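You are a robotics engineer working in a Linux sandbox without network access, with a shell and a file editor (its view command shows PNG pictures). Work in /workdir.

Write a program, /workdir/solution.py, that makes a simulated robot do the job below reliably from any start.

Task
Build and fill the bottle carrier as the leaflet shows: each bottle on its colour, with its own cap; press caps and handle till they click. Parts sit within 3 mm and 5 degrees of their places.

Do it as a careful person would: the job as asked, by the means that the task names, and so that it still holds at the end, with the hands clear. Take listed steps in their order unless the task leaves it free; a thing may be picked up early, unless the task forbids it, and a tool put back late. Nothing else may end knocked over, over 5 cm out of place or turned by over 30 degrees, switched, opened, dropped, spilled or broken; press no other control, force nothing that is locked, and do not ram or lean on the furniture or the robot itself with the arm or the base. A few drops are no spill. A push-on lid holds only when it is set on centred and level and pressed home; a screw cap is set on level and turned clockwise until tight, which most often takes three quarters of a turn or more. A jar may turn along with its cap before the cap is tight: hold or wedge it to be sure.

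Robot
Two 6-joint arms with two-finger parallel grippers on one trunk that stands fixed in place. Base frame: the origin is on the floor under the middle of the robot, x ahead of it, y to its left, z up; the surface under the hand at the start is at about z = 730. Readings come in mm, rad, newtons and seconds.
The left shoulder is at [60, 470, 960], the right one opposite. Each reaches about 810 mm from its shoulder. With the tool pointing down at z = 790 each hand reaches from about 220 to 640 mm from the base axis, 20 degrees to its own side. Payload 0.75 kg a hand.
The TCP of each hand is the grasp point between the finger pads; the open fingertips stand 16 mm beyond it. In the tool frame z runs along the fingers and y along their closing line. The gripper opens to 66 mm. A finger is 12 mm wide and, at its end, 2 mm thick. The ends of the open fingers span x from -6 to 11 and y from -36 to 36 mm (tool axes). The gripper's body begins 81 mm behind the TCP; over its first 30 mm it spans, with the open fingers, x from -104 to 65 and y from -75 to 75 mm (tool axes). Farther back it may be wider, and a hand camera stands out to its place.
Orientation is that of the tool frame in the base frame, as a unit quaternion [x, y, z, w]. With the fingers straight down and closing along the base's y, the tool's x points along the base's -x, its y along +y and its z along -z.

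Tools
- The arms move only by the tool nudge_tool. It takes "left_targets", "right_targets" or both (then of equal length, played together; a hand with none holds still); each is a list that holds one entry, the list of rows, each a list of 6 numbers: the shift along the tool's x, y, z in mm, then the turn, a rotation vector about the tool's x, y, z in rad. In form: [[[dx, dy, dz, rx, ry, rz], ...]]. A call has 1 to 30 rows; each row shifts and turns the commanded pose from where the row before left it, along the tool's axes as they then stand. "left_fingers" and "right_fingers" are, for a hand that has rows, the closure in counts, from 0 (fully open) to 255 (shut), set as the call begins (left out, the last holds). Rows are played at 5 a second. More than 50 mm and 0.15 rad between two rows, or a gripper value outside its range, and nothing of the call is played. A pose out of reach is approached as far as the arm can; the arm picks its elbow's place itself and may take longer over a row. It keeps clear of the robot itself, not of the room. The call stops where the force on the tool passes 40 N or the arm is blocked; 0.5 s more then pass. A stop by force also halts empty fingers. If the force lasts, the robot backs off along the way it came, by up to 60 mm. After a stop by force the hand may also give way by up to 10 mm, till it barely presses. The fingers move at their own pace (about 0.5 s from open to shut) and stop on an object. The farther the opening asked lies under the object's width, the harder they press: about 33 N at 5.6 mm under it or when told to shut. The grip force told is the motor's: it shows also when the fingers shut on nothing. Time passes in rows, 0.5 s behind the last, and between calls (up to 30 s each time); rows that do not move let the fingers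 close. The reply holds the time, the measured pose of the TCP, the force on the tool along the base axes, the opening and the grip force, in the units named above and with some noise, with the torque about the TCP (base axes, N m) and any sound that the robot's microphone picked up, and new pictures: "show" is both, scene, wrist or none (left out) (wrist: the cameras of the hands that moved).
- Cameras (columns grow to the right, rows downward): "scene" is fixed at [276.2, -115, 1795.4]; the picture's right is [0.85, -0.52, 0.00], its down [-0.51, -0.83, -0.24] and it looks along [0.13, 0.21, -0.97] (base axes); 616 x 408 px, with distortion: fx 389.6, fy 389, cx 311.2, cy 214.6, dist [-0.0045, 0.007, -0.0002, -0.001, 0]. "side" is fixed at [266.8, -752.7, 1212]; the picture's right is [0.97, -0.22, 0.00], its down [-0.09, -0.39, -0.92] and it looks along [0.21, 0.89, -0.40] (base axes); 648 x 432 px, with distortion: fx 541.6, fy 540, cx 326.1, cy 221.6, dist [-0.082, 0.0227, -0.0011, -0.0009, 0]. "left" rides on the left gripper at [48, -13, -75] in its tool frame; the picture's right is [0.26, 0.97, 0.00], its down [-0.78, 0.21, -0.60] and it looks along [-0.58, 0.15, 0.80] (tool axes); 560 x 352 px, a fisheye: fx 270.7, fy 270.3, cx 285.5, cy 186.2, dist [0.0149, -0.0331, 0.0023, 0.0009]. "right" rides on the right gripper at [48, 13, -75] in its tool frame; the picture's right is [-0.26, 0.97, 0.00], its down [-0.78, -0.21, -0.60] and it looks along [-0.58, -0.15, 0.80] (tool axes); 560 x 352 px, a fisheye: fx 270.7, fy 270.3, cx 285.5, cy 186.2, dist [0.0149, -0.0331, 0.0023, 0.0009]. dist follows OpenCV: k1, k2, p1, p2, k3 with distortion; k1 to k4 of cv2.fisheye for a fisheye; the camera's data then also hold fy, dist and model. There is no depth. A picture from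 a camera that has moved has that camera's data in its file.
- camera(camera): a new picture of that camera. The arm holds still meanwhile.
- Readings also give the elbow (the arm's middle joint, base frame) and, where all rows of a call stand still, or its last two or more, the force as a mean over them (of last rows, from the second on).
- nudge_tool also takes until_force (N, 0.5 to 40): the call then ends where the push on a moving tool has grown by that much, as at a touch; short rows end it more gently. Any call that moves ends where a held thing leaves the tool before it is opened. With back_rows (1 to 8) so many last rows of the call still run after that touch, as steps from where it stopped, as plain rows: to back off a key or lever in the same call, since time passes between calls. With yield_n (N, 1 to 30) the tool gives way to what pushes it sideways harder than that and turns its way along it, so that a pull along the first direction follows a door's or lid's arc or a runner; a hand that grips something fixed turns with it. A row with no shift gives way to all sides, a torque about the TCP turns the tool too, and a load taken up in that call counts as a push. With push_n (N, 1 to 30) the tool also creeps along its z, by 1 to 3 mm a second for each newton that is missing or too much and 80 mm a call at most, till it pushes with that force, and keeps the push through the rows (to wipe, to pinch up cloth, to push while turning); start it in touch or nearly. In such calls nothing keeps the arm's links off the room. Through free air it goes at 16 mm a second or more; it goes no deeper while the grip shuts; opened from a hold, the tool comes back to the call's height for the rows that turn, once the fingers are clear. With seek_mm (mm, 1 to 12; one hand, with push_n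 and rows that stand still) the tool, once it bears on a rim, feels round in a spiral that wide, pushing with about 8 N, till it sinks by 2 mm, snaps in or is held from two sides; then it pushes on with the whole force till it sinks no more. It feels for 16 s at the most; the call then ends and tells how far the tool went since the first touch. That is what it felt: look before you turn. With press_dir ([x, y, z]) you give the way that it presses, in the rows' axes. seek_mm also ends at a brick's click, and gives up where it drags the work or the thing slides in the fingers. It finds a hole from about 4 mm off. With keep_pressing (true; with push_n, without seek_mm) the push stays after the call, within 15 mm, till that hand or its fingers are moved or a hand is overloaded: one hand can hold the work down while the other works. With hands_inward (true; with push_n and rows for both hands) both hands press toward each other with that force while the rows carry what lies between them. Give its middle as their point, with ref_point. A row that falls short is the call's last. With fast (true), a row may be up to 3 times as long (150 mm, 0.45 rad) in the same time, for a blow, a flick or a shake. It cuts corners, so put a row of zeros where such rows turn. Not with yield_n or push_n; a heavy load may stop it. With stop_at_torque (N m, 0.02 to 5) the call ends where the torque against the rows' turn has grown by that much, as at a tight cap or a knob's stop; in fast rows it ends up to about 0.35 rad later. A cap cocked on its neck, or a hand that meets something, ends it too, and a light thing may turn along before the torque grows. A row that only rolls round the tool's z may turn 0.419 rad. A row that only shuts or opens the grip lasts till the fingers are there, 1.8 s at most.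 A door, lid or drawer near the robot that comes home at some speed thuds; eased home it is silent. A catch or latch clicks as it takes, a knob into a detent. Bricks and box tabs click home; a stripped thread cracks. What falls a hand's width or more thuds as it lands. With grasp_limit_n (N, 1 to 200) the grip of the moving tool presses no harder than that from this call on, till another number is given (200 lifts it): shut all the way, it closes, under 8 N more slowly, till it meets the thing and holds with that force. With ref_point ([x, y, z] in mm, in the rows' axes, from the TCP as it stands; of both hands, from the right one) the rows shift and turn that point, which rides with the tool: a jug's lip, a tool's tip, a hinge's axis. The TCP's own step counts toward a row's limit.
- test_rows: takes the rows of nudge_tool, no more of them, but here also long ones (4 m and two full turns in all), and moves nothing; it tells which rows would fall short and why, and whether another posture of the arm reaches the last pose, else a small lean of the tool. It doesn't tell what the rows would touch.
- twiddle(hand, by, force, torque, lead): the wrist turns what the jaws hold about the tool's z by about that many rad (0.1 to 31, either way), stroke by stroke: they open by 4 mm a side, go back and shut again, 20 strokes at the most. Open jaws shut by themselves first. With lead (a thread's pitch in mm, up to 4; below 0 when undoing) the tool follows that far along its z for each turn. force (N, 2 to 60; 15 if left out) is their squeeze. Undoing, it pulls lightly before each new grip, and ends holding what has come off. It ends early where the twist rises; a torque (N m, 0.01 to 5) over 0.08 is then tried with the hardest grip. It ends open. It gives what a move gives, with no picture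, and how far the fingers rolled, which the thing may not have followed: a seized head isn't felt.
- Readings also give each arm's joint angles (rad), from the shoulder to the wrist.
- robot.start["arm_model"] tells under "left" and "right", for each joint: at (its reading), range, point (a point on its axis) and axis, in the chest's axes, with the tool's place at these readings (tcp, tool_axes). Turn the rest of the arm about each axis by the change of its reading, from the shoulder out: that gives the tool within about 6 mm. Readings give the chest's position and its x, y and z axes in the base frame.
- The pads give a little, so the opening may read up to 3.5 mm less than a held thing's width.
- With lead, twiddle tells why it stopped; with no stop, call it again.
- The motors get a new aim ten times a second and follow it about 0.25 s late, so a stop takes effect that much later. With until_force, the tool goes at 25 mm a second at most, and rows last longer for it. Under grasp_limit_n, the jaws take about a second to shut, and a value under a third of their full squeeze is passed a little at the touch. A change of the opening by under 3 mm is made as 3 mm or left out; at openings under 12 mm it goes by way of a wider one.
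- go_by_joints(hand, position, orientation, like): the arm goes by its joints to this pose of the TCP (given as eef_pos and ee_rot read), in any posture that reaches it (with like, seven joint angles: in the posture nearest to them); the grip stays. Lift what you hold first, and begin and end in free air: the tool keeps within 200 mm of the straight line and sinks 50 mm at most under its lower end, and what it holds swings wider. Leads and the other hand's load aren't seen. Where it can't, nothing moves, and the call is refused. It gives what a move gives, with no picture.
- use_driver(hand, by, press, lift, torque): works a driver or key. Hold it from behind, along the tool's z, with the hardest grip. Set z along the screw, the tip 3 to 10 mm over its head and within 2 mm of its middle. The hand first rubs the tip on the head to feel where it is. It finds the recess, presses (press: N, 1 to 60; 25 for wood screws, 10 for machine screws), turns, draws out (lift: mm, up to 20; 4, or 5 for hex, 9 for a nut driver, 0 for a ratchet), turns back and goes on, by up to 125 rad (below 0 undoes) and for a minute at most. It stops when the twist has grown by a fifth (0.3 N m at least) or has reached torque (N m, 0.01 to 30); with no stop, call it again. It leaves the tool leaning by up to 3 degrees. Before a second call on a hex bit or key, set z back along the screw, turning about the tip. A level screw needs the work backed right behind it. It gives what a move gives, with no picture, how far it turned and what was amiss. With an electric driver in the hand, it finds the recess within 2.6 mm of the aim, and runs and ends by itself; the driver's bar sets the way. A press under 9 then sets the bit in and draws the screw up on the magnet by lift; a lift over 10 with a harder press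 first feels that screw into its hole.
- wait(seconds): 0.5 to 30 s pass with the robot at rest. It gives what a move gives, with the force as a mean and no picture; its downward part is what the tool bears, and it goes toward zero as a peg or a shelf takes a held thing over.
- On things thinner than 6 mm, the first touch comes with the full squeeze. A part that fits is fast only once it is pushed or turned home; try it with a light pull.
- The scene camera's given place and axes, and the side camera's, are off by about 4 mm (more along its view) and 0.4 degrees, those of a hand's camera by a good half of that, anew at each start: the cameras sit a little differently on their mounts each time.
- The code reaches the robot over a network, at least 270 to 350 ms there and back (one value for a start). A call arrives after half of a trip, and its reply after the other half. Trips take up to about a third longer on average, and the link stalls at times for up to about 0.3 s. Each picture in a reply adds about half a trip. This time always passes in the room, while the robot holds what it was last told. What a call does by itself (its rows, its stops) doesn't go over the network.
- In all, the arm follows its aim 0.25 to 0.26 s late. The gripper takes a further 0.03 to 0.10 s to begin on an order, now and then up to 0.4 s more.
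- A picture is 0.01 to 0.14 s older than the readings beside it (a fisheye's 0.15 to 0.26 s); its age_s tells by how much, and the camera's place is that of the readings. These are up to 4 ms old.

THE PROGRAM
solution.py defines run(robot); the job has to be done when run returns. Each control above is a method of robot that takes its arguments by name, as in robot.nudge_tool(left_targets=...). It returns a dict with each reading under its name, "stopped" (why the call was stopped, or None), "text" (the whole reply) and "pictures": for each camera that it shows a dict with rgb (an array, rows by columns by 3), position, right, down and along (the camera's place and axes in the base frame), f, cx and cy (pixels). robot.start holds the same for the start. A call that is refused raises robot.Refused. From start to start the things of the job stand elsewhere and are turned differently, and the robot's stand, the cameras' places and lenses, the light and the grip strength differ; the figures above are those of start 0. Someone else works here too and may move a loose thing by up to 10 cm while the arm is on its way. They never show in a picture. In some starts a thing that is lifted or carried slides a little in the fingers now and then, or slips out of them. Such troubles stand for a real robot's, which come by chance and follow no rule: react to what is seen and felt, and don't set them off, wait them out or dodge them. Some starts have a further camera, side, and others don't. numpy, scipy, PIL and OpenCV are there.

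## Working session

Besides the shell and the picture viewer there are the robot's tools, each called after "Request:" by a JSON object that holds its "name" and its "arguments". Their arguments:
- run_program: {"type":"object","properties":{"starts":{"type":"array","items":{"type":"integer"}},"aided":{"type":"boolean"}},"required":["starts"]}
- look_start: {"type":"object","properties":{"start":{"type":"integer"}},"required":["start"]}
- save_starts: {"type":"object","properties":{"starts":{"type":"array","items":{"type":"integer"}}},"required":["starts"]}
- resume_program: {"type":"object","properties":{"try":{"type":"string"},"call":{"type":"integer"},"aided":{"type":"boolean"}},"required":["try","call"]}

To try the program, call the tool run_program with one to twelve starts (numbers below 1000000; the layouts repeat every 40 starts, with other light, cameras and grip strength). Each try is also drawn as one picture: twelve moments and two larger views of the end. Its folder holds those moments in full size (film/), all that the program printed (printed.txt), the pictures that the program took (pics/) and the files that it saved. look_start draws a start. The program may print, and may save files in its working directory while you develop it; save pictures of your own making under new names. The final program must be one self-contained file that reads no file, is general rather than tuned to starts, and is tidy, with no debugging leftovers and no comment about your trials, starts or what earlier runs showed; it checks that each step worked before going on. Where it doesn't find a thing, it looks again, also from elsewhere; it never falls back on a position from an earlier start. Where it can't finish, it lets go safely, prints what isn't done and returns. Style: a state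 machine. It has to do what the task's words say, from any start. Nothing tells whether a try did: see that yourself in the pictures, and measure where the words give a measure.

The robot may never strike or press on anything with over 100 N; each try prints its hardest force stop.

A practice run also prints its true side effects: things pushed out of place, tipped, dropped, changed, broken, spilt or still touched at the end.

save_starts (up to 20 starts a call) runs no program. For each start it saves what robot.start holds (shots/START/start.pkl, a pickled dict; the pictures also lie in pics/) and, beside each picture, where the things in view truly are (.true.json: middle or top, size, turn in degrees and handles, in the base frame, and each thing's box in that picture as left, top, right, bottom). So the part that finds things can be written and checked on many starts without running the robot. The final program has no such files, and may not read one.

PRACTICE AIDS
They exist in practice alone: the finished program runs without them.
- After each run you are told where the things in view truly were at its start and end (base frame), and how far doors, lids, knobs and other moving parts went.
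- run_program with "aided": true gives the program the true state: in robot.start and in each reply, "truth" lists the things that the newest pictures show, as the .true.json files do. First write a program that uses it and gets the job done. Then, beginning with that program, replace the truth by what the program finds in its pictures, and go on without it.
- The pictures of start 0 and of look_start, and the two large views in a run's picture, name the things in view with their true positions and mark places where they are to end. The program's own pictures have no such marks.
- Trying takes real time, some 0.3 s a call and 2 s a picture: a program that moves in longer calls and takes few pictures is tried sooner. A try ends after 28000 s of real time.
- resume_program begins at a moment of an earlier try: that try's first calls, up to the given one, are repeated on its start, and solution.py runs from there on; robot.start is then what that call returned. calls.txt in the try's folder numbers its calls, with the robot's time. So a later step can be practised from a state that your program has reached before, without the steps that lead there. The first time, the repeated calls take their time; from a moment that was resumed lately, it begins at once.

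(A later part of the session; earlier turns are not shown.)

```bash
cd /workdir; cat src/a_geometry.py src/b_shapes.py
```

```text
"""Builds and fills the bottle carrier with two arms.

The arms' readings are a few degrees off, so one Kalman filter holds the joint offsets, the camera mounts and the
poses of all things, and every picture refines it by fitting the things' edges. A state machine draws the carrier to
where both arms reach it and then takes the parts through the leaflet's steps, checking each before it goes on.
Lengths are in mm, angles in degrees unless they are joint angles, and poses are 4 x 4 matrices.
"""
from functools import lru_cache
from itertools import pairwise, product

import cv2
import numpy as np
from scipy.spatial import ConvexHull
from scipy.spatial.transform import Rotation

TABLE = 730.0
COLOURS = ("red", "orange", "yellow", "green", "blue", "purple")
HUES = {"red": (0, 10), "orange": (26, 9), "yellow": (54, 10), "green": (138, 28), "blue": (216, 14),
        "purple": (265, 16), "wood": (31, 12)}
inv = np.linalg.inv
norm = np.linalg.norm


# ---------------------------------------------------------------------------------------------------- poses

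def shift(x=0.0, y=0.0, z=0.0):
    pose = np.eye(4)
    pose[:3, 3] = x, y, z
    return pose


def turn(axis, degrees):
    i, j = {"x": (1, 2), "y": (2, 0), "z": (0, 1)}[axis]
    pose = np.eye(4)
    pose[i, i] = pose[j, j] = np.cos(np.radians(degrees))
    pose[j, i] = np.sin(np.radians(degrees))
    pose[i, j] = -pose[j, i]
    return pose


def screw(step):
    """The pose of a shift and a rotation vector."""
    pose = shift(*step[:3])
    pose[:3, :3] = cv2.Rodrigues(np.array(step[3:], float))[0]
    return pose


def unscrew(pose):
    return np.r_[pose[:3, 3], Rotation.from_matrix(pose[:3, :3]).as_rotvec()]


def apply(pose, points):
    return np.asarray(points, float) @ pose[:3, :3].T + pose[:3, 3]


def adjoint(pose):
    """Takes a small motion in the pose's own axes to the same motion in its parent's."""
    out = np.zeros((6, 6))
    out[:3, :3] = out[3:, 3:] = pose[:3, :3]
    out[:3, 3:] = np.cross(pose[:3, 3], pose[:3, :3].T).T
    return out


def unit(vectors):
    return vectors / (norm(vectors, axis=-1, keepdims=True) + 1e-12)


def wrap(degrees):
    return (degrees + 180) % 360 - 180


def heading(vector):
    return np.degrees(np.arctan2(vector[1], vector[0]))


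def slant(pose):
    """How far the pose's z axis leans from straight up."""
    return np.degrees(np.arccos(np.clip(pose[2, 2], -1, 1)))


def gap(a, b):
    """The distance and the angle between two poses."""
    step = unscrew(inv(a) @ b)
    return norm(step[:3]), np.degrees(norm(step[3:]))


def spread(xy=0.0, z=0.0, tilt=0.0, yaw=0.0):
    return np.array([xy, xy, z, *np.radians([tilt, tilt, yaw])])


def pointing(point, yaw, tilt=0.0):
    """The tool at a point with its fingers down, leaning so that they point towards the heading yaw."""
    return shift(*point) @ turn("z", yaw) @ turn("y", 180 - tilt)


def fingertips(point, yaw, tilt=0.0):
    """Like pointing, with the middle of the fingertips at the point."""
    return pointing(point, yaw, tilt) @ shift(-2.5, 0, -16.9)


def upright(pose, height):
    """The pose stood upright at a height."""
    return shift(*pose[:2, 3], height) @ turn("z", heading(pose[:3, 0]))


# ---------------------------------------------------------------------------------------------------- shapes

def circle(centre, radius, count):
    angles = (np.arange(count) + 0.5) * 2 * np.pi / count
    return np.asarray(centre, float) + radius * np.c_[np.cos(angles), np.sin(angles), 0 * angles]


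def along(a, b, step, trim=1.5):
    """Points on a line, as fractions of it."""
    length = norm(np.subtract(b, a))
    count = max(2, round(length / step))
    trim = min(trim / length, 0.25)
    return trim + (np.arange(count)[:, None] + 0.5) / count * (1 - 2 * trim)


class Shape:
    """What a thing shows in a picture (edges, outlines of round parts, colours) and the convex solids it fills."""

    def __init__(self):
        self.edges = np.zeros((0, 6))
        self.tubes = np.zeros((0, 8))
        self.planes = np.zeros((0, 4))
        self.starts = []
        self.skin = np.zeros((0, 3))
        self.patches = []

    def line(self, a, b, step=5.0):
        run = np.subtract(b, a, dtype=float)
        points = a + along(a, b, step) * run
        self.edges = np.r_[self.edges, np.c_[points, np.tile(unit(run), (len(points), 1))]]

    def loop(self, corners, step=5.0):
        for a, b in zip(corners, np.roll(corners, 1, 0)):
            self.line(a, b, step)

    def ring(self, centre, radius, count=24):
        points = circle(centre, radius, count)
        self.edges = np.r_[self.edges, np.c_[points, np.cross([0, 0, 1], points - centre) / radius]]

    def tube(self, a, b, radius_a, radius_b, step=5.0):
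        run = np.subtract(b, a, dtype=float)
        t = along(a, b, step, 0.5)
        rows = np.c_[a + t * run, np.tile(unit(run), (len(t), 1)), radius_a + t * (radius_b - radius_a),
                     0 * t + (radius_b - radius_a) / norm(run)]
        self.tubes = np.r_[self.tubes, rows]

    def solid(self, corners):
        corners = np.asarray(corners, float)
        hull = ConvexHull(corners)
        self.starts.append(len(self.planes))
        self.planes = np.r_[self.planes, np.unique(hull.equations.round(4), axis=0)]
        pairs = {tuple(sorted(pair)) for face in hull.simplices for pair in zip(face, np.roll(face, 1))}
        skin = [corners]
        for a, b in corners[np.array(sorted(pairs))]:
            skin.append(np.linspace(a, b, min(int(norm(b - a) / 14), 20) + 2)[1:-1])
        skin = np.vstack(skin)
        self.skin = np.r_[self.skin, skin[np.unique(np.round(skin / 4), axis=0, return_index=True)[1]]]

    def box(self, low, high):
        self.solid(list(product(*zip(low, high))))

    def barrel(self, x, y, profile):
        self.solid(np.vstack([circle((x, y, z), radius, 12) for z, radius in profile]))

    def patch(self, colour, points, weight):
        """Points that show the colour, or with a negative weight points that should not."""
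        self.patches.append((colour, np.asarray(points, float), weight))

    def outline(self, eye):
        """Points on the edges as seen from the eye, and the edges' directions there."""
        centre, axis, radius, slope = self.tubes[:, :3], self.tubes[:, 3:6], self.tubes[:, 6:7], self.tubes[:, 7:]
        rise = ((eye - centre) * axis).sum(1, keepdims=True)
        toward = eye - centre - rise * axis
        cosine = (radius + slope * rise) / (norm(toward, axis=1, keepdims=True) + 1e-9)
        seen = abs(cosine[:, 0]) < 0.9
        sideways = np.cross(axis, unit(toward)) * np.sqrt(np.maximum(1 - cosine ** 2, 0))
        points, directions = [self.edges[:, :3]], [self.edges[:, 3:]]
        for side in (-1, 1):
            outward = cosine * unit(toward) + side * sideways
            points.append((centre + radius * outward)[seen])
            directions.append(unit(axis + slope * outward)[seen])
        return np.vstack(points), np.vstack(directions)

    def hides(self, eye, points, margin):
        """Which points lie behind the solids, grown by the margin."""
        at_eye = self.planes[:, :3] @ eye + self.planes[:, 3] - margin
        change = (points - eye) @ self.planes[:, :3].T + 1e-9
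        crossing = -at_eye / change
        enter = np.maximum.reduceat(np.where(change < 0, crossing, 0), self.starts, axis=1)
        leave = np.minimum.reduceat(np.where(change > 0, crossing, 1), self.starts, axis=1)
        return ((enter < np.minimum(leave, 1)) & (enter > 0)).any(1)

    def bounds(self):
        middle = (self.skin.min(0) + self.skin.max(0)) / 2
        return middle, norm(self.skin - middle, axis=1).max()

    def distance(self, points):
        """A lower bound of each point's distance from the solids."""
        heights = points @ self.planes[:, :3].T + self.planes[:, 3]
        return np.maximum.reduceat(heights, self.starts, axis=-1).min(-1)


def rectangle(x, y, z):
    return np.array([(x[0], y[0], z), (x[1], y[0], z), (x[1], y[1], z), (x[0], y[1], z)], float)


def field(x, y, z, count):
    return [(a, b, z) for a in np.linspace(*x, count[0]) for b in np.linspace(*y, count[1])]


FLOOR, WALL_TOP, WALL_X, WALL_Y, WALL = 7.2, 49.7, 94.0, 64.0, 7.6
DOTS = {colour: (64.0 * (i % 3 - 1), 33.0 if i < 3 else -33.0) for i, colour in enumerate(COLOURS)}
SOCKET_X = 110.5


def carrier_shape():
    """The origin is under the middle of the dots, x is the long way and the plate's holder is at -y."""
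    shape = Shape()
    x, y = WALL_X + WALL, WALL_Y + WALL
    for z in (FLOOR, WALL_TOP):
        shape.loop(rectangle((-WALL_X, WALL_X), (-WALL_Y, WALL_Y), z), 6)
    for z in (0, WALL_TOP):
        shape.loop(rectangle((-x, x), (-y, y), z), 6)
    for corner in rectangle((-x, x), (-y, y), 0):
        shape.line(corner, corner + [0, 0, WALL_TOP])
    for colour, dot in DOTS.items():
        shape.ring((*dot, FLOOR), 16.9)
        shape.patch(colour, circle((*dot, FLOOR), 9, 5), 1 / 6)
        shape.patch(colour, circle((*dot, FLOOR), 25, 6), -1 / 9)
    shape.patch("wood", field((-32, 32), (-33, 33), FLOOR, (2, 3)), 0.2)
    shape.box((-x, -y, 0), (x, y, FLOOR))
    shape.box((-28, -81, 7), (28, -y, 37))
    for side in (-1, 1):
        shape.box((-x, side * WALL_Y, 0), (x, side * y, WALL_TOP))
        shape.box((side * WALL_X, -y, 0), (side * x, y, WALL_TOP))
        shape.ring((side * SOCKET_X, 0, 50), 9, 16)
        shape.barrel(side * SOCKET_X, 0, [(15, 9), (50, 9)])
    return shape


def board_shape(length, thickness, height, slots=(), slot_span=(0, 0)):
    """The origin is the middle of the lower edge."""
    shape = Shape()
    x, y = (-length / 2, length / 2), (-thickness / 2, thickness / 2)
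    for z in (0, height):
        shape.loop(rectangle(x, y, z), 4)
    for corner in rectangle(x, y, 0):
        shape.line(corner, corner + [0, 0, height], 3)
    for slot in slots:
        shape.edges = shape.edges[(abs(shape.edges[:, 0] - slot) > 7) | (abs(shape.edges[:, 2] - slot_span[0]) > 30)]
        for side, face in product((-3, 3), y):
            shape.line((slot + side, face, slot_span[0]), (slot + side, face, slot_span[1]), 4)
    shape.box((x[0], y[0], 0), (x[1], y[1], height))
    return shape


BOTTLE = ((0, 25.0), (76, 25.1), (81, 24.3), (87, 21.4), (94.3, 16.4))
NECK_RADIUS, BOTTLE_TOP = 13.5, 104.0


def bottle_shape(colour):
    shape = Shape()
    for (low, low_radius), (high, high_radius) in pairwise(BOTTLE):
        shape.tube((0, 0, low), (0, 0, high), low_radius, high_radius, 4)
    shape.tube((0, 0, 96), (0, 0, BOTTLE_TOP - 1), NECK_RADIUS, NECK_RADIUS, 2.5)
    shape.ring((0, 0, 0), 25, 32)
    shape.ring((0, 0, BOTTLE_TOP - 0.3), 13.1)
    shape.ring((0, 0, BOTTLE_TOP), 11, 28)
    shape.barrel(0, 0, BOTTLE)
    shape.barrel(0, 0, [(94, NECK_RADIUS), (BOTTLE_TOP - 0.3, NECK_RADIUS)])
    inside = [circle((0, 0, z), radius, 6) for z, radius in ((25, 18), (50, 18), (78, 18), (98, 10))]
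    shape.patch(colour, np.vstack(inside), 1)
    shape.patch(colour, np.r_[circle((0, 0, 115), 45, 8), circle((0, 0, -5), 45, 8)], -0.8)
    return shape


CAP_RADIUS, CAP_TOP = 17.4, 15.2


def cap_shape(colour):
    shape = Shape()
    shape.ring((0, 0, CAP_TOP - 0.2), 16.6, 32)
    shape.ring((0, 0, 0), CAP_RADIUS, 32)
    shape.tube((0, 0, 0), (0, 0, CAP_TOP - 1), CAP_RADIUS, CAP_RADIUS, 3)
    shape.barrel(0, 0, [(0, CAP_RADIUS), (CAP_TOP - 2, CAP_RADIUS), (CAP_TOP - 0.2, 16.4)])
    shape.patch(colour, np.r_[circle((0, 0, CAP_TOP), 12, 8), circle((0, 0, 5), 12, 8)], 1)
    shape.patch(colour, circle((0, 0, 8), 30, 12), -1)
    return shape


HANDLE_HEIGHT = 148.3


def handle_shape():
    """The origin is midway between the ends of the legs."""
    shape = Shape()
    rod, bend, grip = 3.7, 27.0, 9.1
    arc = np.radians(np.linspace(0, 90, 5))
    for side in (-1, 1):
        knee = np.c_[side * (SOCKET_X - bend + bend * np.cos(arc)), 0 * arc, HANDLE_HEIGHT - bend + bend * np.sin(arc)]
        for a, b in pairwise([(side * SOCKET_X, 0, 0), *knee, (side * 50, 0, HANDLE_HEIGHT)]):
            shape.tube(a, b, rod, rod)
            shape.solid([np.add(end, corner) for end in (a, b) for corner in np.r_[np.eye(3), -np.eye(3)] * rod])
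    shape.tube((-46, 0, HANDLE_HEIGHT), (46, 0, HANDLE_HEIGHT), grip, grip, 4)
    shape.solid([(x, u, HANDLE_HEIGHT + v) for x in (-50, 50) for u, v, _ in circle((0, 0, 0), grip, 8)])
    shape.patch("wood", field((-40, 40), (0, 0), HANDLE_HEIGHT, (7, 1)), 0.3)
    return shape


TRAY_FLOOR, TRAY_RIM = 6.0, 13.8


def tray_shape(x, y):
    shape = Shape()
    shape.loop(rectangle(x, y, TRAY_RIM), 6)
    corner_gap = norm(shape.edges[:, None, :3] - rectangle(x, y, TRAY_RIM), axis=2).min(1)
    shape.edges = shape.edges[corner_gap > 12]
    shape.box((x[0] + 3, y[0] + 3, 0), (x[1] - 3, y[1] - 3, TRAY_FLOOR - 1))
    for end, inward in ((0, 4), (1, -4)):
        shape.box((x[end], y[0], 4), (x[end] + inward, y[1], TRAY_RIM))
        shape.box((x[0], y[end], 4), (x[1], y[end] + inward, TRAY_RIM))
    return shape


def kit_shape():
    """The blue tray. The origin is under the middle of the long divider."""
    shape = tray_shape((-128.5, 128.5), (-144, 82.5))
    shape.patch("blue", field((-115, 115), (-132, 70), TRAY_FLOOR, (7, 7)), 1)
    shape.patch("blue", np.r_[field((-145, 145), (-135, 75), TRAY_FLOOR, (2, 6)),
                              field((-120, 120), (-160, 100), TRAY_FLOOR, (6, 2))], -1)
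    for side in (-1, 1):
        shape.barrel(side * SOCKET_X, 54.5, [(5, 9), (31, 9)])
    return shape


def room_shape():
    """The table, the robot's own stand and the leaflet beyond the work."""
    shape = Shape()
    shape.box((-500, -1000, TABLE - 300), (1000, 1000, TABLE - 1))
    shape.box((-500, -700, TABLE - 1), (178, 700, 833))
    shape.box((720, -700, TABLE - 1), (1000, 700, 1100))
    shape.skin = shape.skin[:1]
    return shape


@lru_cache(maxsize=None)
def gripper_shape(width):
    """The hand in the tool frame, with the finger edges that its own camera sees."""
    shape = Shape()
    for side in (-1, 1):
        def finger(x, y, z):
            return x, side * (width / 2 + y), z
        shape.line(finger(-2.6, 0.15, 15), finger(-19.6, 4.95, -31), 3)
        shape.line(finger(7.8, 3.75, 15), finger(14, 17.25, -16), 3)
        shape.line(finger(-1.6, 0.15, 16.9), finger(6.8, 0.15, 16.9), 1.5)
        shape.tube(finger(19.25, 17, -48.15), finger(19.25, 25, -48.15), 7.4, 7.4, 2)
        sections = ((16.9, -2, 7.4, 0, 2.5), (-33, -20.4, 17.3, 5.2, 24.5), (-72, -30, 17, 7, 27))
        shape.solid([finger(x, y, z) for z, x0, x1, y0, y1 in sections for x in (x0, x1) for y in (y0, y1)])
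        shape.solid([finger(19.25 + u, y, -48.15 + v) for u, v, _ in circle((0, 0, 0), 7.4, 8) for y in (6, 27)])
    shape.box((-22, -76, -97), (22, 76, -72))
    shape.box((-118, -26, -136), (-40, 26, -92))
    shape.box((-40, -35, -215), (35, 35, -97))
    shape.box((22, -24, -90), (63, 24, -68))
    return shape
```

```bash
cd /workdir; cat src/c_belief.py
```

```text
# ---------------------------------------------------------------------------------------------------- belief

class Body:
    """A rigid thing, placed relative to its parent. It owns six entries of the belief."""

    def __init__(self, belief, name, shape=None, parent=None, local=None, doubt=None):
        self.belief, self.name, self.shape, self.parent = belief, name, shape, parent
        self.local = local
        self.span = belief.add(self, spread() if doubt is None else doubt)

    @property
    def known(self):
        return self.local is not None

    def pose(self):
        return self.parent.pose() @ self.local if self.parent else self.local

    def motions(self):
        """The small motion of the body in the base frame for each entry of the belief."""
        out = self.parent.motions() if self.parent else np.zeros((6, len(self.belief.cov)))
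        out[:, self.span] += adjoint(self.pose())
        return out

    def corrected(self, step):
        return self.local @ screw(step)

    def loosen(self, doubt, about=(0, 0, 0)):
        """Allows that the body has moved a little, turning about a point of its own."""
        lever = adjoint(shift(*about)) * doubt
        self.belief.cov[self.span, self.span] += lever @ lever.T

    def reset(self, parent, local, doubt):
        """Forgets what was known of the body's place."""
        self.parent, self.local = parent, local
        self.belief.cov[self.span] = self.belief.cov[:, self.span] = 0
        self.loosen(doubt)

    def attach(self, parent):
        """Leaves the body where it is, to move with another parent from now on."""
        pose, motions = self.pose(), self.motions()
        self.parent, self.local = parent, inv(parent.pose()) @ pose if parent else pose
        change = np.eye(len(self.belief.cov))
        change[self.span] = adjoint(inv(pose)) @ (motions - parent.motions() if parent else motions)
        self.belief.cov = change @ self.belief.cov @ change.T


class View:
    """A picture, made ready for finding edges and colours in it."""

    def __init__(self, picture, camera):
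        self.lens, self.camera = picture, camera
        rgb = picture["rgb"].astype(np.float32)
        self.image = cv2.GaussianBlur(rgb * (190 / np.percentile(rgb.max(2), 85)), (0, 0), 0.6)
        self.hsv = cv2.cvtColor(self.image, cv2.COLOR_RGB2HSV)
        dx, dy = cv2.Sobel(self.image, -1, 1, 0) / 8, cv2.Sobel(self.image, -1, 0, 1) / 8
        xx, xy, yy = (dx * dx).sum(2), (dx * dy).sum(2), (dy * dy).sum(2)
        self.grain = np.dstack([xx - yy, 2 * xy]) / (xx + yy + 60)[..., None]
        self.maps = {}

    def project(self, points):
        """Pixels of points given in the camera's own axes."""
        x, y, z = np.moveaxis(points, -1, 0)
        k = self.lens["dist"]
        if self.lens["model"] == "fisheye":
            radius = np.hypot(x, y) + 1e-9
            angle = np.minimum(np.arctan2(radius, z), 1.45)
            scale = angle * np.polyval([*k[3::-1], 1], angle ** 2) / radius
            u, v = x * scale, y * scale
        else:
            x, y = np.clip([x, y] / np.maximum(z, 1), -1.5, 1.5)
            square = x * x + y * y
            scale = np.polyval([k[4], k[1], k[0], 1], square)
            u = x * scale + 2 * k[2] * x * y + k[3] * (square + 2 * x * x)
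            v = y * scale + 2 * k[3] * x * y + k[2] * (square + 2 * y * y)
        return np.stack([self.lens["f"] * u + self.lens["cx"], self.lens["fy"] * v + self.lens["cy"]], -1)

    def pixels(self, points):
        return self.project(apply(inv(self.camera.pose()), points))

    def slopes(self, points):
        """How the points' pixels move with a small motion in the base frame: n x 2 x 6."""
        moved = self.pixels(points[:, None] + np.r_[np.zeros((1, 3)), 0.05 * np.eye(3)])
        slope = (moved[:, 1:] - moved[:, :1]).swapaxes(1, 2) / 0.05
        return np.concatenate([slope, np.cross(points[:, None], slope)], 2)

    def inside(self, pixels):
        height, width = self.image.shape[:2]
        framed = ((pixels > 3) & (pixels < [width - 4, height - 4])).all(-1)
        if self.lens["model"] == "fisheye":
            framed &= norm(pixels - [self.lens["cx"], self.lens["cy"]], axis=-1) < self.lens["f"]
        return framed

    def colour(self, name):
        """The saturation of the pixels that have this hue."""
        if name not in self.maps:
            hue, width = HUES[name]
            match = np.exp(-0.5 * (wrap(self.hsv[..., 0] - hue) / width) ** 2)
            self.maps[name] = match * self.hsv[..., 1] * np.clip(self.hsv[..., 2] / 25 - 1, 0, 1)
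        return self.maps[name]

    def directions(self, blur):
        """Edges as vectors of twice their normal's angle, smeared so wide."""
        if blur not in self.maps:
            self.maps[blur] = cv2.GaussianBlur(self.grain, (0, 0), blur) * np.hypot(1, blur / 1.5)
        return self.maps[blur]

    def nearest_edges(self, pixels, normals, reach):
        """For each pixel the offset along its normal of the best edge within reach, and that edge's strength."""
        offsets = np.arange(-reach - 1, reach + 1.01, 0.5)
        across = pixels[:, None] + offsets[:, None] * normals[:, None]
        tangents = normals[:, None, ::-1] * [1, -1]
        profile = sum(sample(self.image, across + side * tangents, cv2.INTER_CUBIC) for side in (-1.5, 0, 1.5)) / 3
        strength = norm(profile[:, 2:] - profile[:, :-2], axis=2)
        before, here, after = strength[:, :-2], strength[:, 1:-1], strength[:, 2:]
        offsets = offsets[2:-2]
        merit = np.where((here >= before) & (here > after), np.sqrt(here) * np.exp(-(offsets / reach) ** 2), 0)
        best = np.arange(len(pixels)), merit.argmax(1)
        fraction = 0.25 * (before - after)[best] / np.minimum((before - 2 * here + after)[best], -1e-6)
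        return offsets[best[1]] + np.clip(fraction, -0.5, 0.5), np.where(merit[best] > 0, here[best], 0)


def sample(image, pixels, method=cv2.INTER_LINEAR):
    return cv2.remap(image, pixels.astype(np.float32), None, method)


class Sighting:
    """The edges and colour patches of one body that one view should show."""

    def __init__(self, view, body):
        self.view, self.body = view, body
        pose, eye = body.pose(), view.camera.pose()[:3, 3]
        points, directions = body.shape.outline(apply(inv(pose), eye))
        shown = body.belief.visible(view, apply(pose, points), body)
        pixels = view.pixels(apply(pose, points))
        tangents = view.pixels(apply(pose, points + directions)) - pixels
        shown &= norm(tangents, axis=1) > 0.3 * view.lens["f"] / norm(apply(pose, points) - eye, axis=1)
        self.points, self.normals = points[shown], unit(tangents[shown])[:, ::-1] * [1, -1]
        self.patches = []
        for colour, points, weight in body.shape.patches:
            shown = body.belief.visible(view, apply(pose, points), body, solid=False)
            if shown.any():
                self.patches.append((colour, points[shown], weight / len(points)))

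    def motions(self):
        return self.body.motions() - self.view.camera.motions()

    def pixels(self, points, motions=None):
        """Where the points show, also after each of some small motions."""
        points = apply(self.body.pose(), points)
        pixels = self.view.pixels(points)
        if motions is None:
            return pixels
        return pixels + (motions @ self.view.slopes(points).reshape(-1, 6).T).reshape(len(motions), -1, 2)

    def merit(self, motions, blur):
        """How well the picture agrees with the body after each of the small motions."""
        x, y = self.normals.T
        found = sample(self.view.directions(blur), self.pixels(self.points, motions))
        total = (found * np.c_[x * x - y * y, 2 * x * y]).sum(2).mean(1)
        for colour, points, weight in self.patches:
            total += weight * sample(self.view.colour(colour), self.pixels(points, motions)).sum(1)
        return total

    def hue(self):
        """The mean colour match of the patches that should show a colour."""
        found = [sample(self.view.colour(colour), self.pixels(points)[None])[0]
                 for colour, points, weight in self.patches if weight > 0]
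        return np.concatenate(found).mean() if found else 1.0


class Belief:
    """All bodies and the joint covariance of the errors in their poses."""

    def __init__(self):
        self.bodies = []
        self.cov = np.zeros((0, 0))
        self.random = np.random.default_rng(0)

    def add(self, body, doubt):
        span = slice(len(self.cov), len(self.cov) + 6)
        self.bodies.append(body)
        self.cov = np.pad(self.cov, (0, 6))
        self.cov[span, span] = np.diag(np.square(doubt))
        return span

    def solids(self, skip=()):
        return [body for body in self.bodies if body.shape and body.known and body not in skip]

    def visible(self, view, points, owner, solid=True):
        """Which points of a body the view shows, clear of the outlines of other bodies."""
        shown = view.inside(view.pixels(points))
        eye = view.camera.pose()[:3, 3]
        for body in self.solids(() if solid else (owner,)):
            if shown.any():
                back = inv(body.pose())
                margin = -0.4 if body is owner else 1.2
                shown[shown] = ~body.shape.hides(apply(back, eye), apply(back, points[shown]), margin)
        return shown

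    def save(self):
        return self.cov.copy(), [(body.parent, body.local) for body in self.bodies]

    def restore(self, saved):
        self.cov = saved[0].copy()
        for body, (parent, local) in zip(self.bodies, saved[1]):
            body.parent, body.local = parent, local

    def correct(self, step):
        for body in self.bodies:
            if body.known:
                body.local = body.corrected(step[body.span])

    def likeliest(self, sightings):
        """Draws errors from the belief and narrows them down to the one that best explains the pictures."""
        motions = np.vstack([sighting.motions() for sighting in sightings])
        scale = np.tile([1, 1, 1, 200, 200, 200], len(sightings))[:, None]
        variances, axes = np.linalg.eigh((scale * motions) @ self.cov @ (scale * motions).T)
        keep = variances > 1e-3
        basis = self.cov @ (scale * motions).T @ axes[:, keep] / np.sqrt(variances[keep])
        draws = self.random.standard_normal((1500, keep.sum()))
        shares = np.sqrt([len(sighting.points) for sighting in sightings])
        for _ in range(7):
            moves = np.split(draws @ (motions @ basis).T, len(sightings), 1)
            width = max(np.median(norm(s.pixels(s.points[::5], m[:50]).std(0), axis=1))
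                        for s, m in zip(sightings, moves))
            blur = 6.0 if width > 16 else 3.5 if width > 7 else 2.0 if width > 3 else 1.0
            merit = np.average([s.merit(m, blur) for s, m in zip(sightings, moves)], 0, shares)
            elite = draws[np.argsort(0.004 * (draws ** 2).sum(1) - merit)[:25]]
            if width < 1.5:
                break
            noise = self.random.standard_normal((500, len(elite))) @ (elite - elite.mean(0)) / len(elite) ** 0.5
            draws = np.r_[elite, elite[self.random.integers(10, size=500)] + 0.6 * noise]
        return basis @ elite[:5].mean(0)

    def observe(self, body, views, least=0.45):
        """Fits the body to the pictures. Returns the share of its edges that matched; a poor fit changes nothing."""
        def sight():
            return [s for s in (Sighting(view, body) for view in views) if len(s.points) >= 12]

        saved, sightings = self.save(), sight()
        if not sightings:
            return None
        total = self.likeliest(sightings)
        self.correct(total)
        for reach in (4.0, 3.0, 2.0, 1.5):
            if reach > 2:
                sightings = sight() or sightings
            matches = []
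            for s in sightings:
                pixels = s.pixels(s.points)
                offsets, strength = s.view.nearest_edges(pixels, s.normals, reach)
                matches.append((pixels + offsets[:, None] * s.normals, np.clip(strength / 8 - 0.3, 0, 1)))
            for _ in range(2):
                information, pull, hits = 0, 0, []
                for s, (targets, trust) in zip(sightings, matches):
                    points = apply(body.pose(), s.points)
                    misses = ((targets - s.view.pixels(points)) * s.normals).sum(1)
                    rows = (s.view.slopes(points) * s.normals[..., None]).sum(1)
                    noise = 0.4 ** 2 + 0.25 ** 2 * (rows[:, :3] ** 2).sum(1)
                    weights = trust / (1 + (3 * misses / reach) ** 2) / noise * min(1, 40 / len(points))
                    rows = rows @ s.motions()
                    information = information + rows.T * weights @ rows
                    pull = pull + rows.T @ (weights * misses)
                    hits.append((abs(misses) < 0.9) & (trust > 0.15))
                cov = np.linalg.solve(np.eye(len(total)) + self.cov @ information, self.cov)
                step = cov @ (pull + information @ total) - total
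                self.correct(step)
                total += step
        self.cov = (cov + cov.T) / 2
        quality = np.concatenate(hits).mean() * min(1, max(s.hue() for s in sightings) / 0.25)
        if quality < least:
            self.restore(saved)
        return quality

    def candidates(self, body, view, poses, count):
        """The few of many poses at which the picture's colours suit the body best and nothing else is."""
        def placed(points):
            return np.einsum("kij,nj->kni", poses[:, :3, :3], points) + poses[:, None, :3, 3]

        def suits(colour, points):
            pixels = view.pixels(placed(points))
            return np.concatenate([sample(smooth[colour], block) for block in np.array_split(pixels, 8)]).mean(1)

        smooth = {colour: cv2.GaussianBlur(view.colour(colour), (0, 0), 2) for colour, _, _ in body.shape.patches}
        middle = body.shape.skin.mean(0)[None]
        poses = poses[self.visible(view, placed(middle)[:, 0], body, solid=False)]
        if len(poses) < 8:
            return []
        merit = sum(weight * suits(colour, points) for colour, points, weight in body.shape.patches)
        marks, found = placed(body.shape.skin[:: len(body.shape.skin) // 4]), []
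        while len(found) < count and merit.max() > 0.1:
            found.append(poses[merit.argmax()])
            merit[norm(marks - marks[merit.argmax()], axis=2).max(1) < 30] = 0
        return found

    def discover(self, body, view, pose, doubt):
        """Puts the body where a picture roughly shows it, which ties its errors to those of that camera."""
        body.reset(None, pose, doubt)
        rows = view.slopes(apply(pose, body.shape.skin)).reshape(-1, 6) @ (body.motions() - view.camera.motions())
        information = rows.T @ rows / len(rows) * 6 / 5.0 ** 2
        self.cov = np.linalg.solve(np.eye(len(self.cov)) + self.cov @ information, self.cov)

    def clearance(self, movers, poses, skip=()):
        """The least distance from the other bodies of shapes that ride on a frame, for each pose of that frame."""
        least = np.full(len(poses), 60.0)
        for shape, offset in movers:
            middle, radius = shape.bounds()
            for body in self.solids(skip):
                relative = inv(body.pose()) @ np.asarray(poses) @ offset
                near = body.shape.distance(relative[:, :3] @ np.r_[middle, 1]) < radius + least
                for i in np.flatnonzero(near):
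                    least[i] = min(least[i], body.shape.distance(apply(relative[i], shape.skin)).min(),
                                   shape.distance(apply(inv(relative[i]), body.shape.skin)).min())
        return least
```

```bash
cd /workdir; cat src/d_arm.py src/e_parts.py
```

```text
# ---------------------------------------------------------------------------------------------------- arms

UPPER_ARM, FOREARM, HAND = np.array([59.5, 0, 300.0]), 300.0, 199.8


class Linkage(Body):
    """The joints of one arm. What the belief holds of it are the offsets of its readings."""

    def __init__(self, belief, side):
        super().__init__(belief, "linkage", local=np.zeros(6), doubt=np.radians([1, 0.5, 0.5, 3, 2.5, 3.5]))
        self.shoulder = np.array([60.0, 470.0 * side, 960.0])
        self.angles = np.zeros(6)

    def chain(self, angles):
        """The frames of the six joints and the tool."""
        offsets = self.shoulder, (0, 0, 0), UPPER_ARM, (0, 0, FOREARM), (0, 0, 0), (0, 0, 0)
        frames = [np.eye(4)]
        for offset, axis, angle in zip(offsets, "zyyzyz", np.degrees(angles)):
            frames.append(frames[-1] @ shift(*offset) @ turn(axis, angle))
        return frames[1:] + [frames[-1] @ shift(z=HAND)]

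    def solve(self, pose):
        """The joint angles for a pose of the tool. The elbow is stretched out where the pose is too far."""
        wrist = apply(pose, (0, 0, -HAND)) - self.shoulder
        upper, crook = norm(UPPER_ARM), np.arctan2(UPPER_ARM[0], UPPER_ARM[2])
        cosine = (wrist @ wrist - upper ** 2 - FOREARM ** 2) / (2 * upper * FOREARM)
        bend, waist = np.arccos(min(cosine, 1)), np.arctan2(wrist[1], wrist[0])
        lift = (np.arctan2(norm(wrist[:2]), wrist[2]) - crook
                - np.arctan2(FOREARM * np.sin(bend), upper + FOREARM * np.cos(bend)))
        rest = turn("y", -np.degrees(lift + bend + crook)) @ turn("z", -np.degrees(waist)) @ pose
        return np.array([waist, lift, bend + crook, np.arctan2(rest[1, 2], rest[0, 2]),
                         np.arccos(np.clip(rest[2, 2], -1, 1)), np.arctan2(rest[2, 1], -rest[2, 0])])

    def axes(self):
        """The small motion in the base frame for a turn of each joint."""
        frames = self.chain(self.angles + self.local)
        return np.array([adjoint(frame)[:, k] for frame, k in zip(frames, (5, 4, 4, 5, 4, 5))]).T

    def pose(self):
        return self.chain(self.angles + self.local)[-1]

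    def motions(self):
        out = np.zeros((6, len(self.belief.cov)))
        out[:, self.span] = self.axes()
        return out

    def corrected(self, step):
        return self.local + step


def camera_pose(picture):
    pose = shift(*picture["position"])
    pose[:3, :3] = Rotation.from_matrix(np.c_[picture["right"], picture["down"], picture["along"]]).as_matrix()
    return pose


class Setback(Exception):
    """A step did not go as planned."""


class Arm:
    """One arm with its hand and camera. All its poses are true ones, as far as the belief knows."""

    PLAY = spread(0.4, 0.5, 0.13, 0.1)
    STIFFNESS = np.array([170e3, 320e3, 300e3, 35e3, 115e3, 35e3])
    OPEN = 66.0

    def __init__(self, robot, belief, name):
        self.robot, self.belief, self.name = robot, belief, name
        self.side = 1 if name == "left" else -1
        self.linkage = Linkage(belief, self.side)
        self.hand = Body(belief, name + " hand", None, self.linkage, np.eye(4), self.PLAY)
        mount = inv(self.reading(robot.start)) @ camera_pose(robot.start["pictures"][name])
        self.camera = Body(belief, name, None, self.hand, mount, spread(1.4, 2.8, 0.3, 0.3))
        self.lags = np.radians([[0.13, 1.6, 0.75, 0.15, 0.6, 0.15], [-0.13, 0.25, 0.2, -0.15, 0.3, -0.1]])
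        self.rising = np.ones(6, int)
        self.command = self.reading(robot.start)
        self.load = None
        self.clicks = 0
        self.linkage.angles = self.linkage.solve(self.command)
        self.read(robot.start)

    def reading(self, reply):
        pose = shift(*reply[self.name + "_eef_pos"])
        pose[:3, :3] = Rotation.from_quat(reply[self.name + "_ee_rot"]).as_matrix()
        return pose

    def read(self, reply):
        """Takes in new readings. What the offsets leave unexplained changes as the arm moves."""
        before = self.linkage.pose()
        self.linkage.angles = self.linkage.solve(self.reading(reply))
        distance, angle = gap(before, self.linkage.pose())
        kept = np.exp(-distance / 150 - angle / 25)
        self.hand.local = screw(kept * unscrew(self.hand.local))
        self.belief.cov[self.hand.span] *= kept
        self.belief.cov[:, self.hand.span] *= kept
        self.hand.loosen(self.PLAY * np.sqrt(1 - kept ** 2))
        self.width = reply[self.name + "_grip_width"]
        self.hand.shape = gripper_shape(round(self.width * 2) / 2)
        self.clicks += "click" in reply.get("text", "").lower()

    def pose(self):
        return self.hand.pose()

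    def view(self):
        return View(self.robot.camera(camera=self.name)["pictures"][self.name], self.camera)

    def joints(self, pose):
        """The readings at which the hand is truly at the pose."""
        return self.linkage.solve(pose @ inv(self.hand.local)) - self.linkage.local

    def strain(self, pose):
        """How awkward the pose is for the arm: about 0 to 1, and infinite where it is out of reach."""
        _, lift, elbow, twist, wrist, roll = np.degrees(self.joints(pose))
        if not (34 < elbow < 160 and lift < 68 and abs(twist) < 120 and 18 < wrist < 120 and abs(roll) < 165):
            return np.inf
        return (max(0, 50 - elbow) / 25) ** 2 + (twist / 120) ** 2 + (roll / 180) ** 2 + (max(0, 40 - wrist) / 30) ** 2

    def raised(self, pose, height):
        """The pose lifted to a height, and drawn in as far as the arm needs for that."""
        pose = shift(z=max(0, height - pose[2, 3])) @ pose
        while norm(reach := apply(pose, (0, 0, -HAND)) - self.linkage.shoulder) > 594 and norm(reach[:2]) > 100:
            pose = shift(*(-5 * unit(reach[:2]))) @ pose
        return pose

    def between(self, a, b, step=35.0):
        """Poses from a to b: the wrist goes straight and the hand swings the way round that its joint allows."""
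        turned = np.degrees(self.joints(b) - self.joints(a))
        *_, z, w = Rotation.from_matrix(b[:3, :3] @ a[:3, :3].T).as_quat()
        swing = turned[0] - turned[5] + wrap(2 * np.degrees(np.arctan2(z, w)) - turned[0] + turned[5])
        rest = unscrew(inv(a) @ turn("z", -swing) @ b) * [0, 0, 0, 1, 1, 1]
        wrists = apply(a, (0, 0, -HAND)), apply(b, (0, 0, -HAND))
        angle = np.hypot(swing, np.degrees(norm(rest)))
        count = int(max(gap(a, b)[0] / step, angle / min(7.5, step / 2))) + 1
        poses = []
        for t in np.arange(1, count + 1) / count:
            pose = turn("z", t * swing) @ a @ screw(t * rest)
            pose[:3, 3] = (1 - t) * wrists[0] + t * wrists[1] + HAND * pose[:3, 2]
            poses.append(pose)
        return poses

    def path(self, poses, step=35.0):
        return [pose for a, b in pairwise([self.pose(), *poses]) for pose in self.between(a, b, step)]

    def anchor(self):
        """Sets the commanded pose afresh, to where it keeps the arm as it stands."""
        angles = self.linkage.angles - self.lags.mean(0)
        self.command = self.linkage.chain(angles)[-1]
        like = np.insert(angles * [-self.side, 1, 1, -self.side, 1, -self.side], 2, 0)
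        orientation = Rotation.from_matrix(self.command[:3, :3]).as_quat()
        try:
            self.read(self.robot.go_by_joints(hand=self.name, position=self.command[:3, 3].tolist(),
                                              orientation=orientation.tolist(), like=like.tolist()))
        except self.robot.Refused:
            self.command = self.linkage.chain(self.linkage.angles)[-1]

    def play(self, rows, **options):
        for first in range(0, len(rows), 30):
            reply = self.robot.nudge_tool(**{self.name + "_targets": [rows[first:first + 30]]}, **options)
            self.read(reply)
            if reply["stopped"]:
                self.anchor()
                raise Setback(f"the {self.name} arm was stopped: {reply['stopped']}")

    def move(self, *poses, step=35.0, free=True, force=(0, 0, 0)):
        """Moves through the poses. Each joint is led by the lag that friction gives it in the way that it turns,
        and by what it yields to the force that the fingertips are to exert. In free air the lags are learnt."""
        tips = apply(self.pose(), (0, 0, 17))
        yielding = self.linkage.axes().T @ np.r_[force, np.cross(tips, force)] / self.STIFFNESS
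        rows, angles = [], self.linkage.angles
        for pose in self.path(poses, step):
            before, angles = angles, self.joints(pose)
            turning = abs(angles - before) > 3e-4
            self.rising = np.where(turning, angles > before, self.rising)
            aim = angles - self.lags[self.rising, range(6)] + yielding
            command = self.linkage.chain(aim)[-1]
            distance, angle = gap(self.command, command)
            for left in range(int(max(distance / 48, angle / 8.3)) + 1, 0, -1):
                row = unscrew(inv(self.command) @ command) / left
                rows.append(row.tolist())
                self.command = self.command @ screw(row)
        self.play(rows)
        if free:
            surprise = self.linkage.angles - aim - self.lags[self.rising, range(6)]
            self.lags[self.rising, range(6)] += turning * np.clip(surprise, -0.01, 0.01) * [0.7, 0.9, 0.9, 0.5, 0.5, 0.5]

    def settle(self, pose, tolerance=0.6, point=(0, 0, 17)):
        """Moves to the pose and corrects till a point of the hand is that near its place."""
        for _ in range(5):
            self.move(pose)
            if norm(apply(self.pose(), point) - apply(pose, point)) < tolerance:
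                return

    def fingers(self, width, force=200):
        closure = int(np.clip((self.OPEN - width) / 0.259, 0, 255))
        self.play([[0.0] * 6] * 2, **{self.name + "_fingers": closure, "grasp_limit_n": force})


# ---------------------------------------------------------------------------------------------------- parts

class Part(Body):
    """A thing to be put in. Its seat is a pose on its home, and the other poses here are relative to the seat."""

    turns = (0,)
    grip_force = 200
    clicks = False
    lift = 30.0
    slack = (2.0, 2.0, 2.0)
    shake = spread(1.5, 1.5, 2, 1)

    def __init__(self, belief, name, shape, arm, home, seat):
        super().__init__(belief, name, shape)
        self.arm, self.home, self.seat = arm, home, seat
        self.hold = self.goal = None
        self.done = self.clicked = False
        self.attempts = 0

    def place(self):
        return self.home.pose() @ self.goal

    def error(self):
        """The part's pose relative to its seat, in the nearest of the turns that look alike."""
        error = inv(self.home.pose() @ self.seat) @ self.pose()
        return error @ turn("z", min(self.turns, key=lambda angle: abs(wrap(heading(error[:3, 0]) + angle))))

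    def seated(self):
        error = self.error()
        return bool((abs(error[:3, 3]) < self.slack).all() and gap(error, np.eye(4))[1] < 4)


class Board(Part):
    """A divider or the plate. One lower corner goes in first and draws the carrier into line for the other."""

    turns = (0, 180)
    opening = 28.0

    def __init__(self, belief, name, shape, arm, home, seat, rim, holds):
        super().__init__(belief, name, shape, arm, home, seat)
        self.rim, self.holds = rim - seat[2, 3], holds
        self.half, self.width, self.top = shape.skin.max(0) * [1, 2, 1]

    def leaning(self, offset, height, drop):
        """The board with its leading corner at this height, shifted that way and so much below the other."""
        lean = turn("y", np.degrees(np.arcsin(drop / 2 / self.half)))
        return shift(self.half + offset, 0, height) @ lean @ shift(-self.half)

    def looks(self):
        return [self.leaning(-2, self.top + 12, 7), self.leaning(-2, self.rim + 5, 7)]

    def way_in(self):
        rim = self.rim
        return [self.leaning(*step) for step in ((-2, rim - 1.5, 7), (-2, rim - 4, 7), (2, rim - 4, 7),
                                                 (1.6, rim - 6, 3), (1.4, rim - 9, 0), (1, rim - 16, 0),
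                                                 (0.6, rim / 3, 0), (0.6, 0.5, 0))]


class Plate(Board):
    """The plate finds its slot by sliding down the wall."""

    turns = (0,)

    def looks(self):
        return [shift(y=-4) @ self.leaning(-2, WALL_TOP + 12, 7), shift(y=-2.5) @ self.leaning(-2, self.rim + 5, 7)]

    def way_in(self):
        return [shift(y=1.5) @ pose for pose in (self.leaning(-2, self.rim + 4, 7), *super().way_in())]


class Round(Part):
    turns = tuple(range(0, 360, 15))
    shake = spread(1.5, 1.5, 2)

    def error(self):
        error = inv(self.home.pose() @ self.seat) @ self.pose()
        return error @ turn("z", -heading(error[:3, 0]))


class Bottle(Round):
    opening, width = 62.0, 50.0
    lift = 110.0
    holds = [fingertips((0, 0, height), 0, tilt) for height in (59, 67) for tilt in (0, 8, 14, 18, 22, 26, 30)]

    def __init__(self, belief, colour, arm, carrier):
        super().__init__(belief, colour + " bottle", bottle_shape(colour), arm, carrier, shift(*DOTS[colour], FLOOR))

    def seated(self):
        return super().seated() and norm(self.error()[:2, 3]) < 2.2

    def looks(self):
        return [shift(z=75), shift(z=25)]

    def way_in(self):
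        return [shift(z=8), shift(z=2.5), shift(z=-0.5)]


class Cap(Round):
    opening, width = 52.0, 2 * CAP_RADIUS
    clicks = True
    top = CAP_TOP
    holds = [fingertips((0, 0, 3.5 + tilt / 10), 0, tilt) for tilt in (0, 6, 12, 18, 24, 30)]

    def __init__(self, belief, colour, arm, bottle):
        super().__init__(belief, colour + " cap", cap_shape(colour), arm, bottle, shift(z=94.5))

    def looks(self):
        return [shift(*(-28 * self.hold[:2, 0]), 45), shift(z=18)]

    def way_in(self):
        return [shift(z=z) for z in (12, 8, 5, 2.5, 0)]


class Handle(Part):
    turns = (0, 180)
    opening, width = 50.0, 18.2
    clicks = True
    lift = 45.0
    top = HANDLE_HEIGHT + 9
    shake = spread(1.5, 1.5, 1.5, 1)
    holds = [shift(z=HANDLE_HEIGHT) @ turn("x", side * tilt) @ pointing((0, 0, 3), 0)
             for tilt in (0, 12, 20, 26, 32, 38) for side in (-1, 1)]

    def __init__(self, belief, arm, carrier):
        super().__init__(belief, "handle", handle_shape(), arm, carrier, shift(z=20))

    def looks(self):
        return [shift(z=60), shift(z=38)]

    def way_in(self):
        return [shift(z=z) for z in (32, 27, 22, 16, 10, 5, 0)]
```

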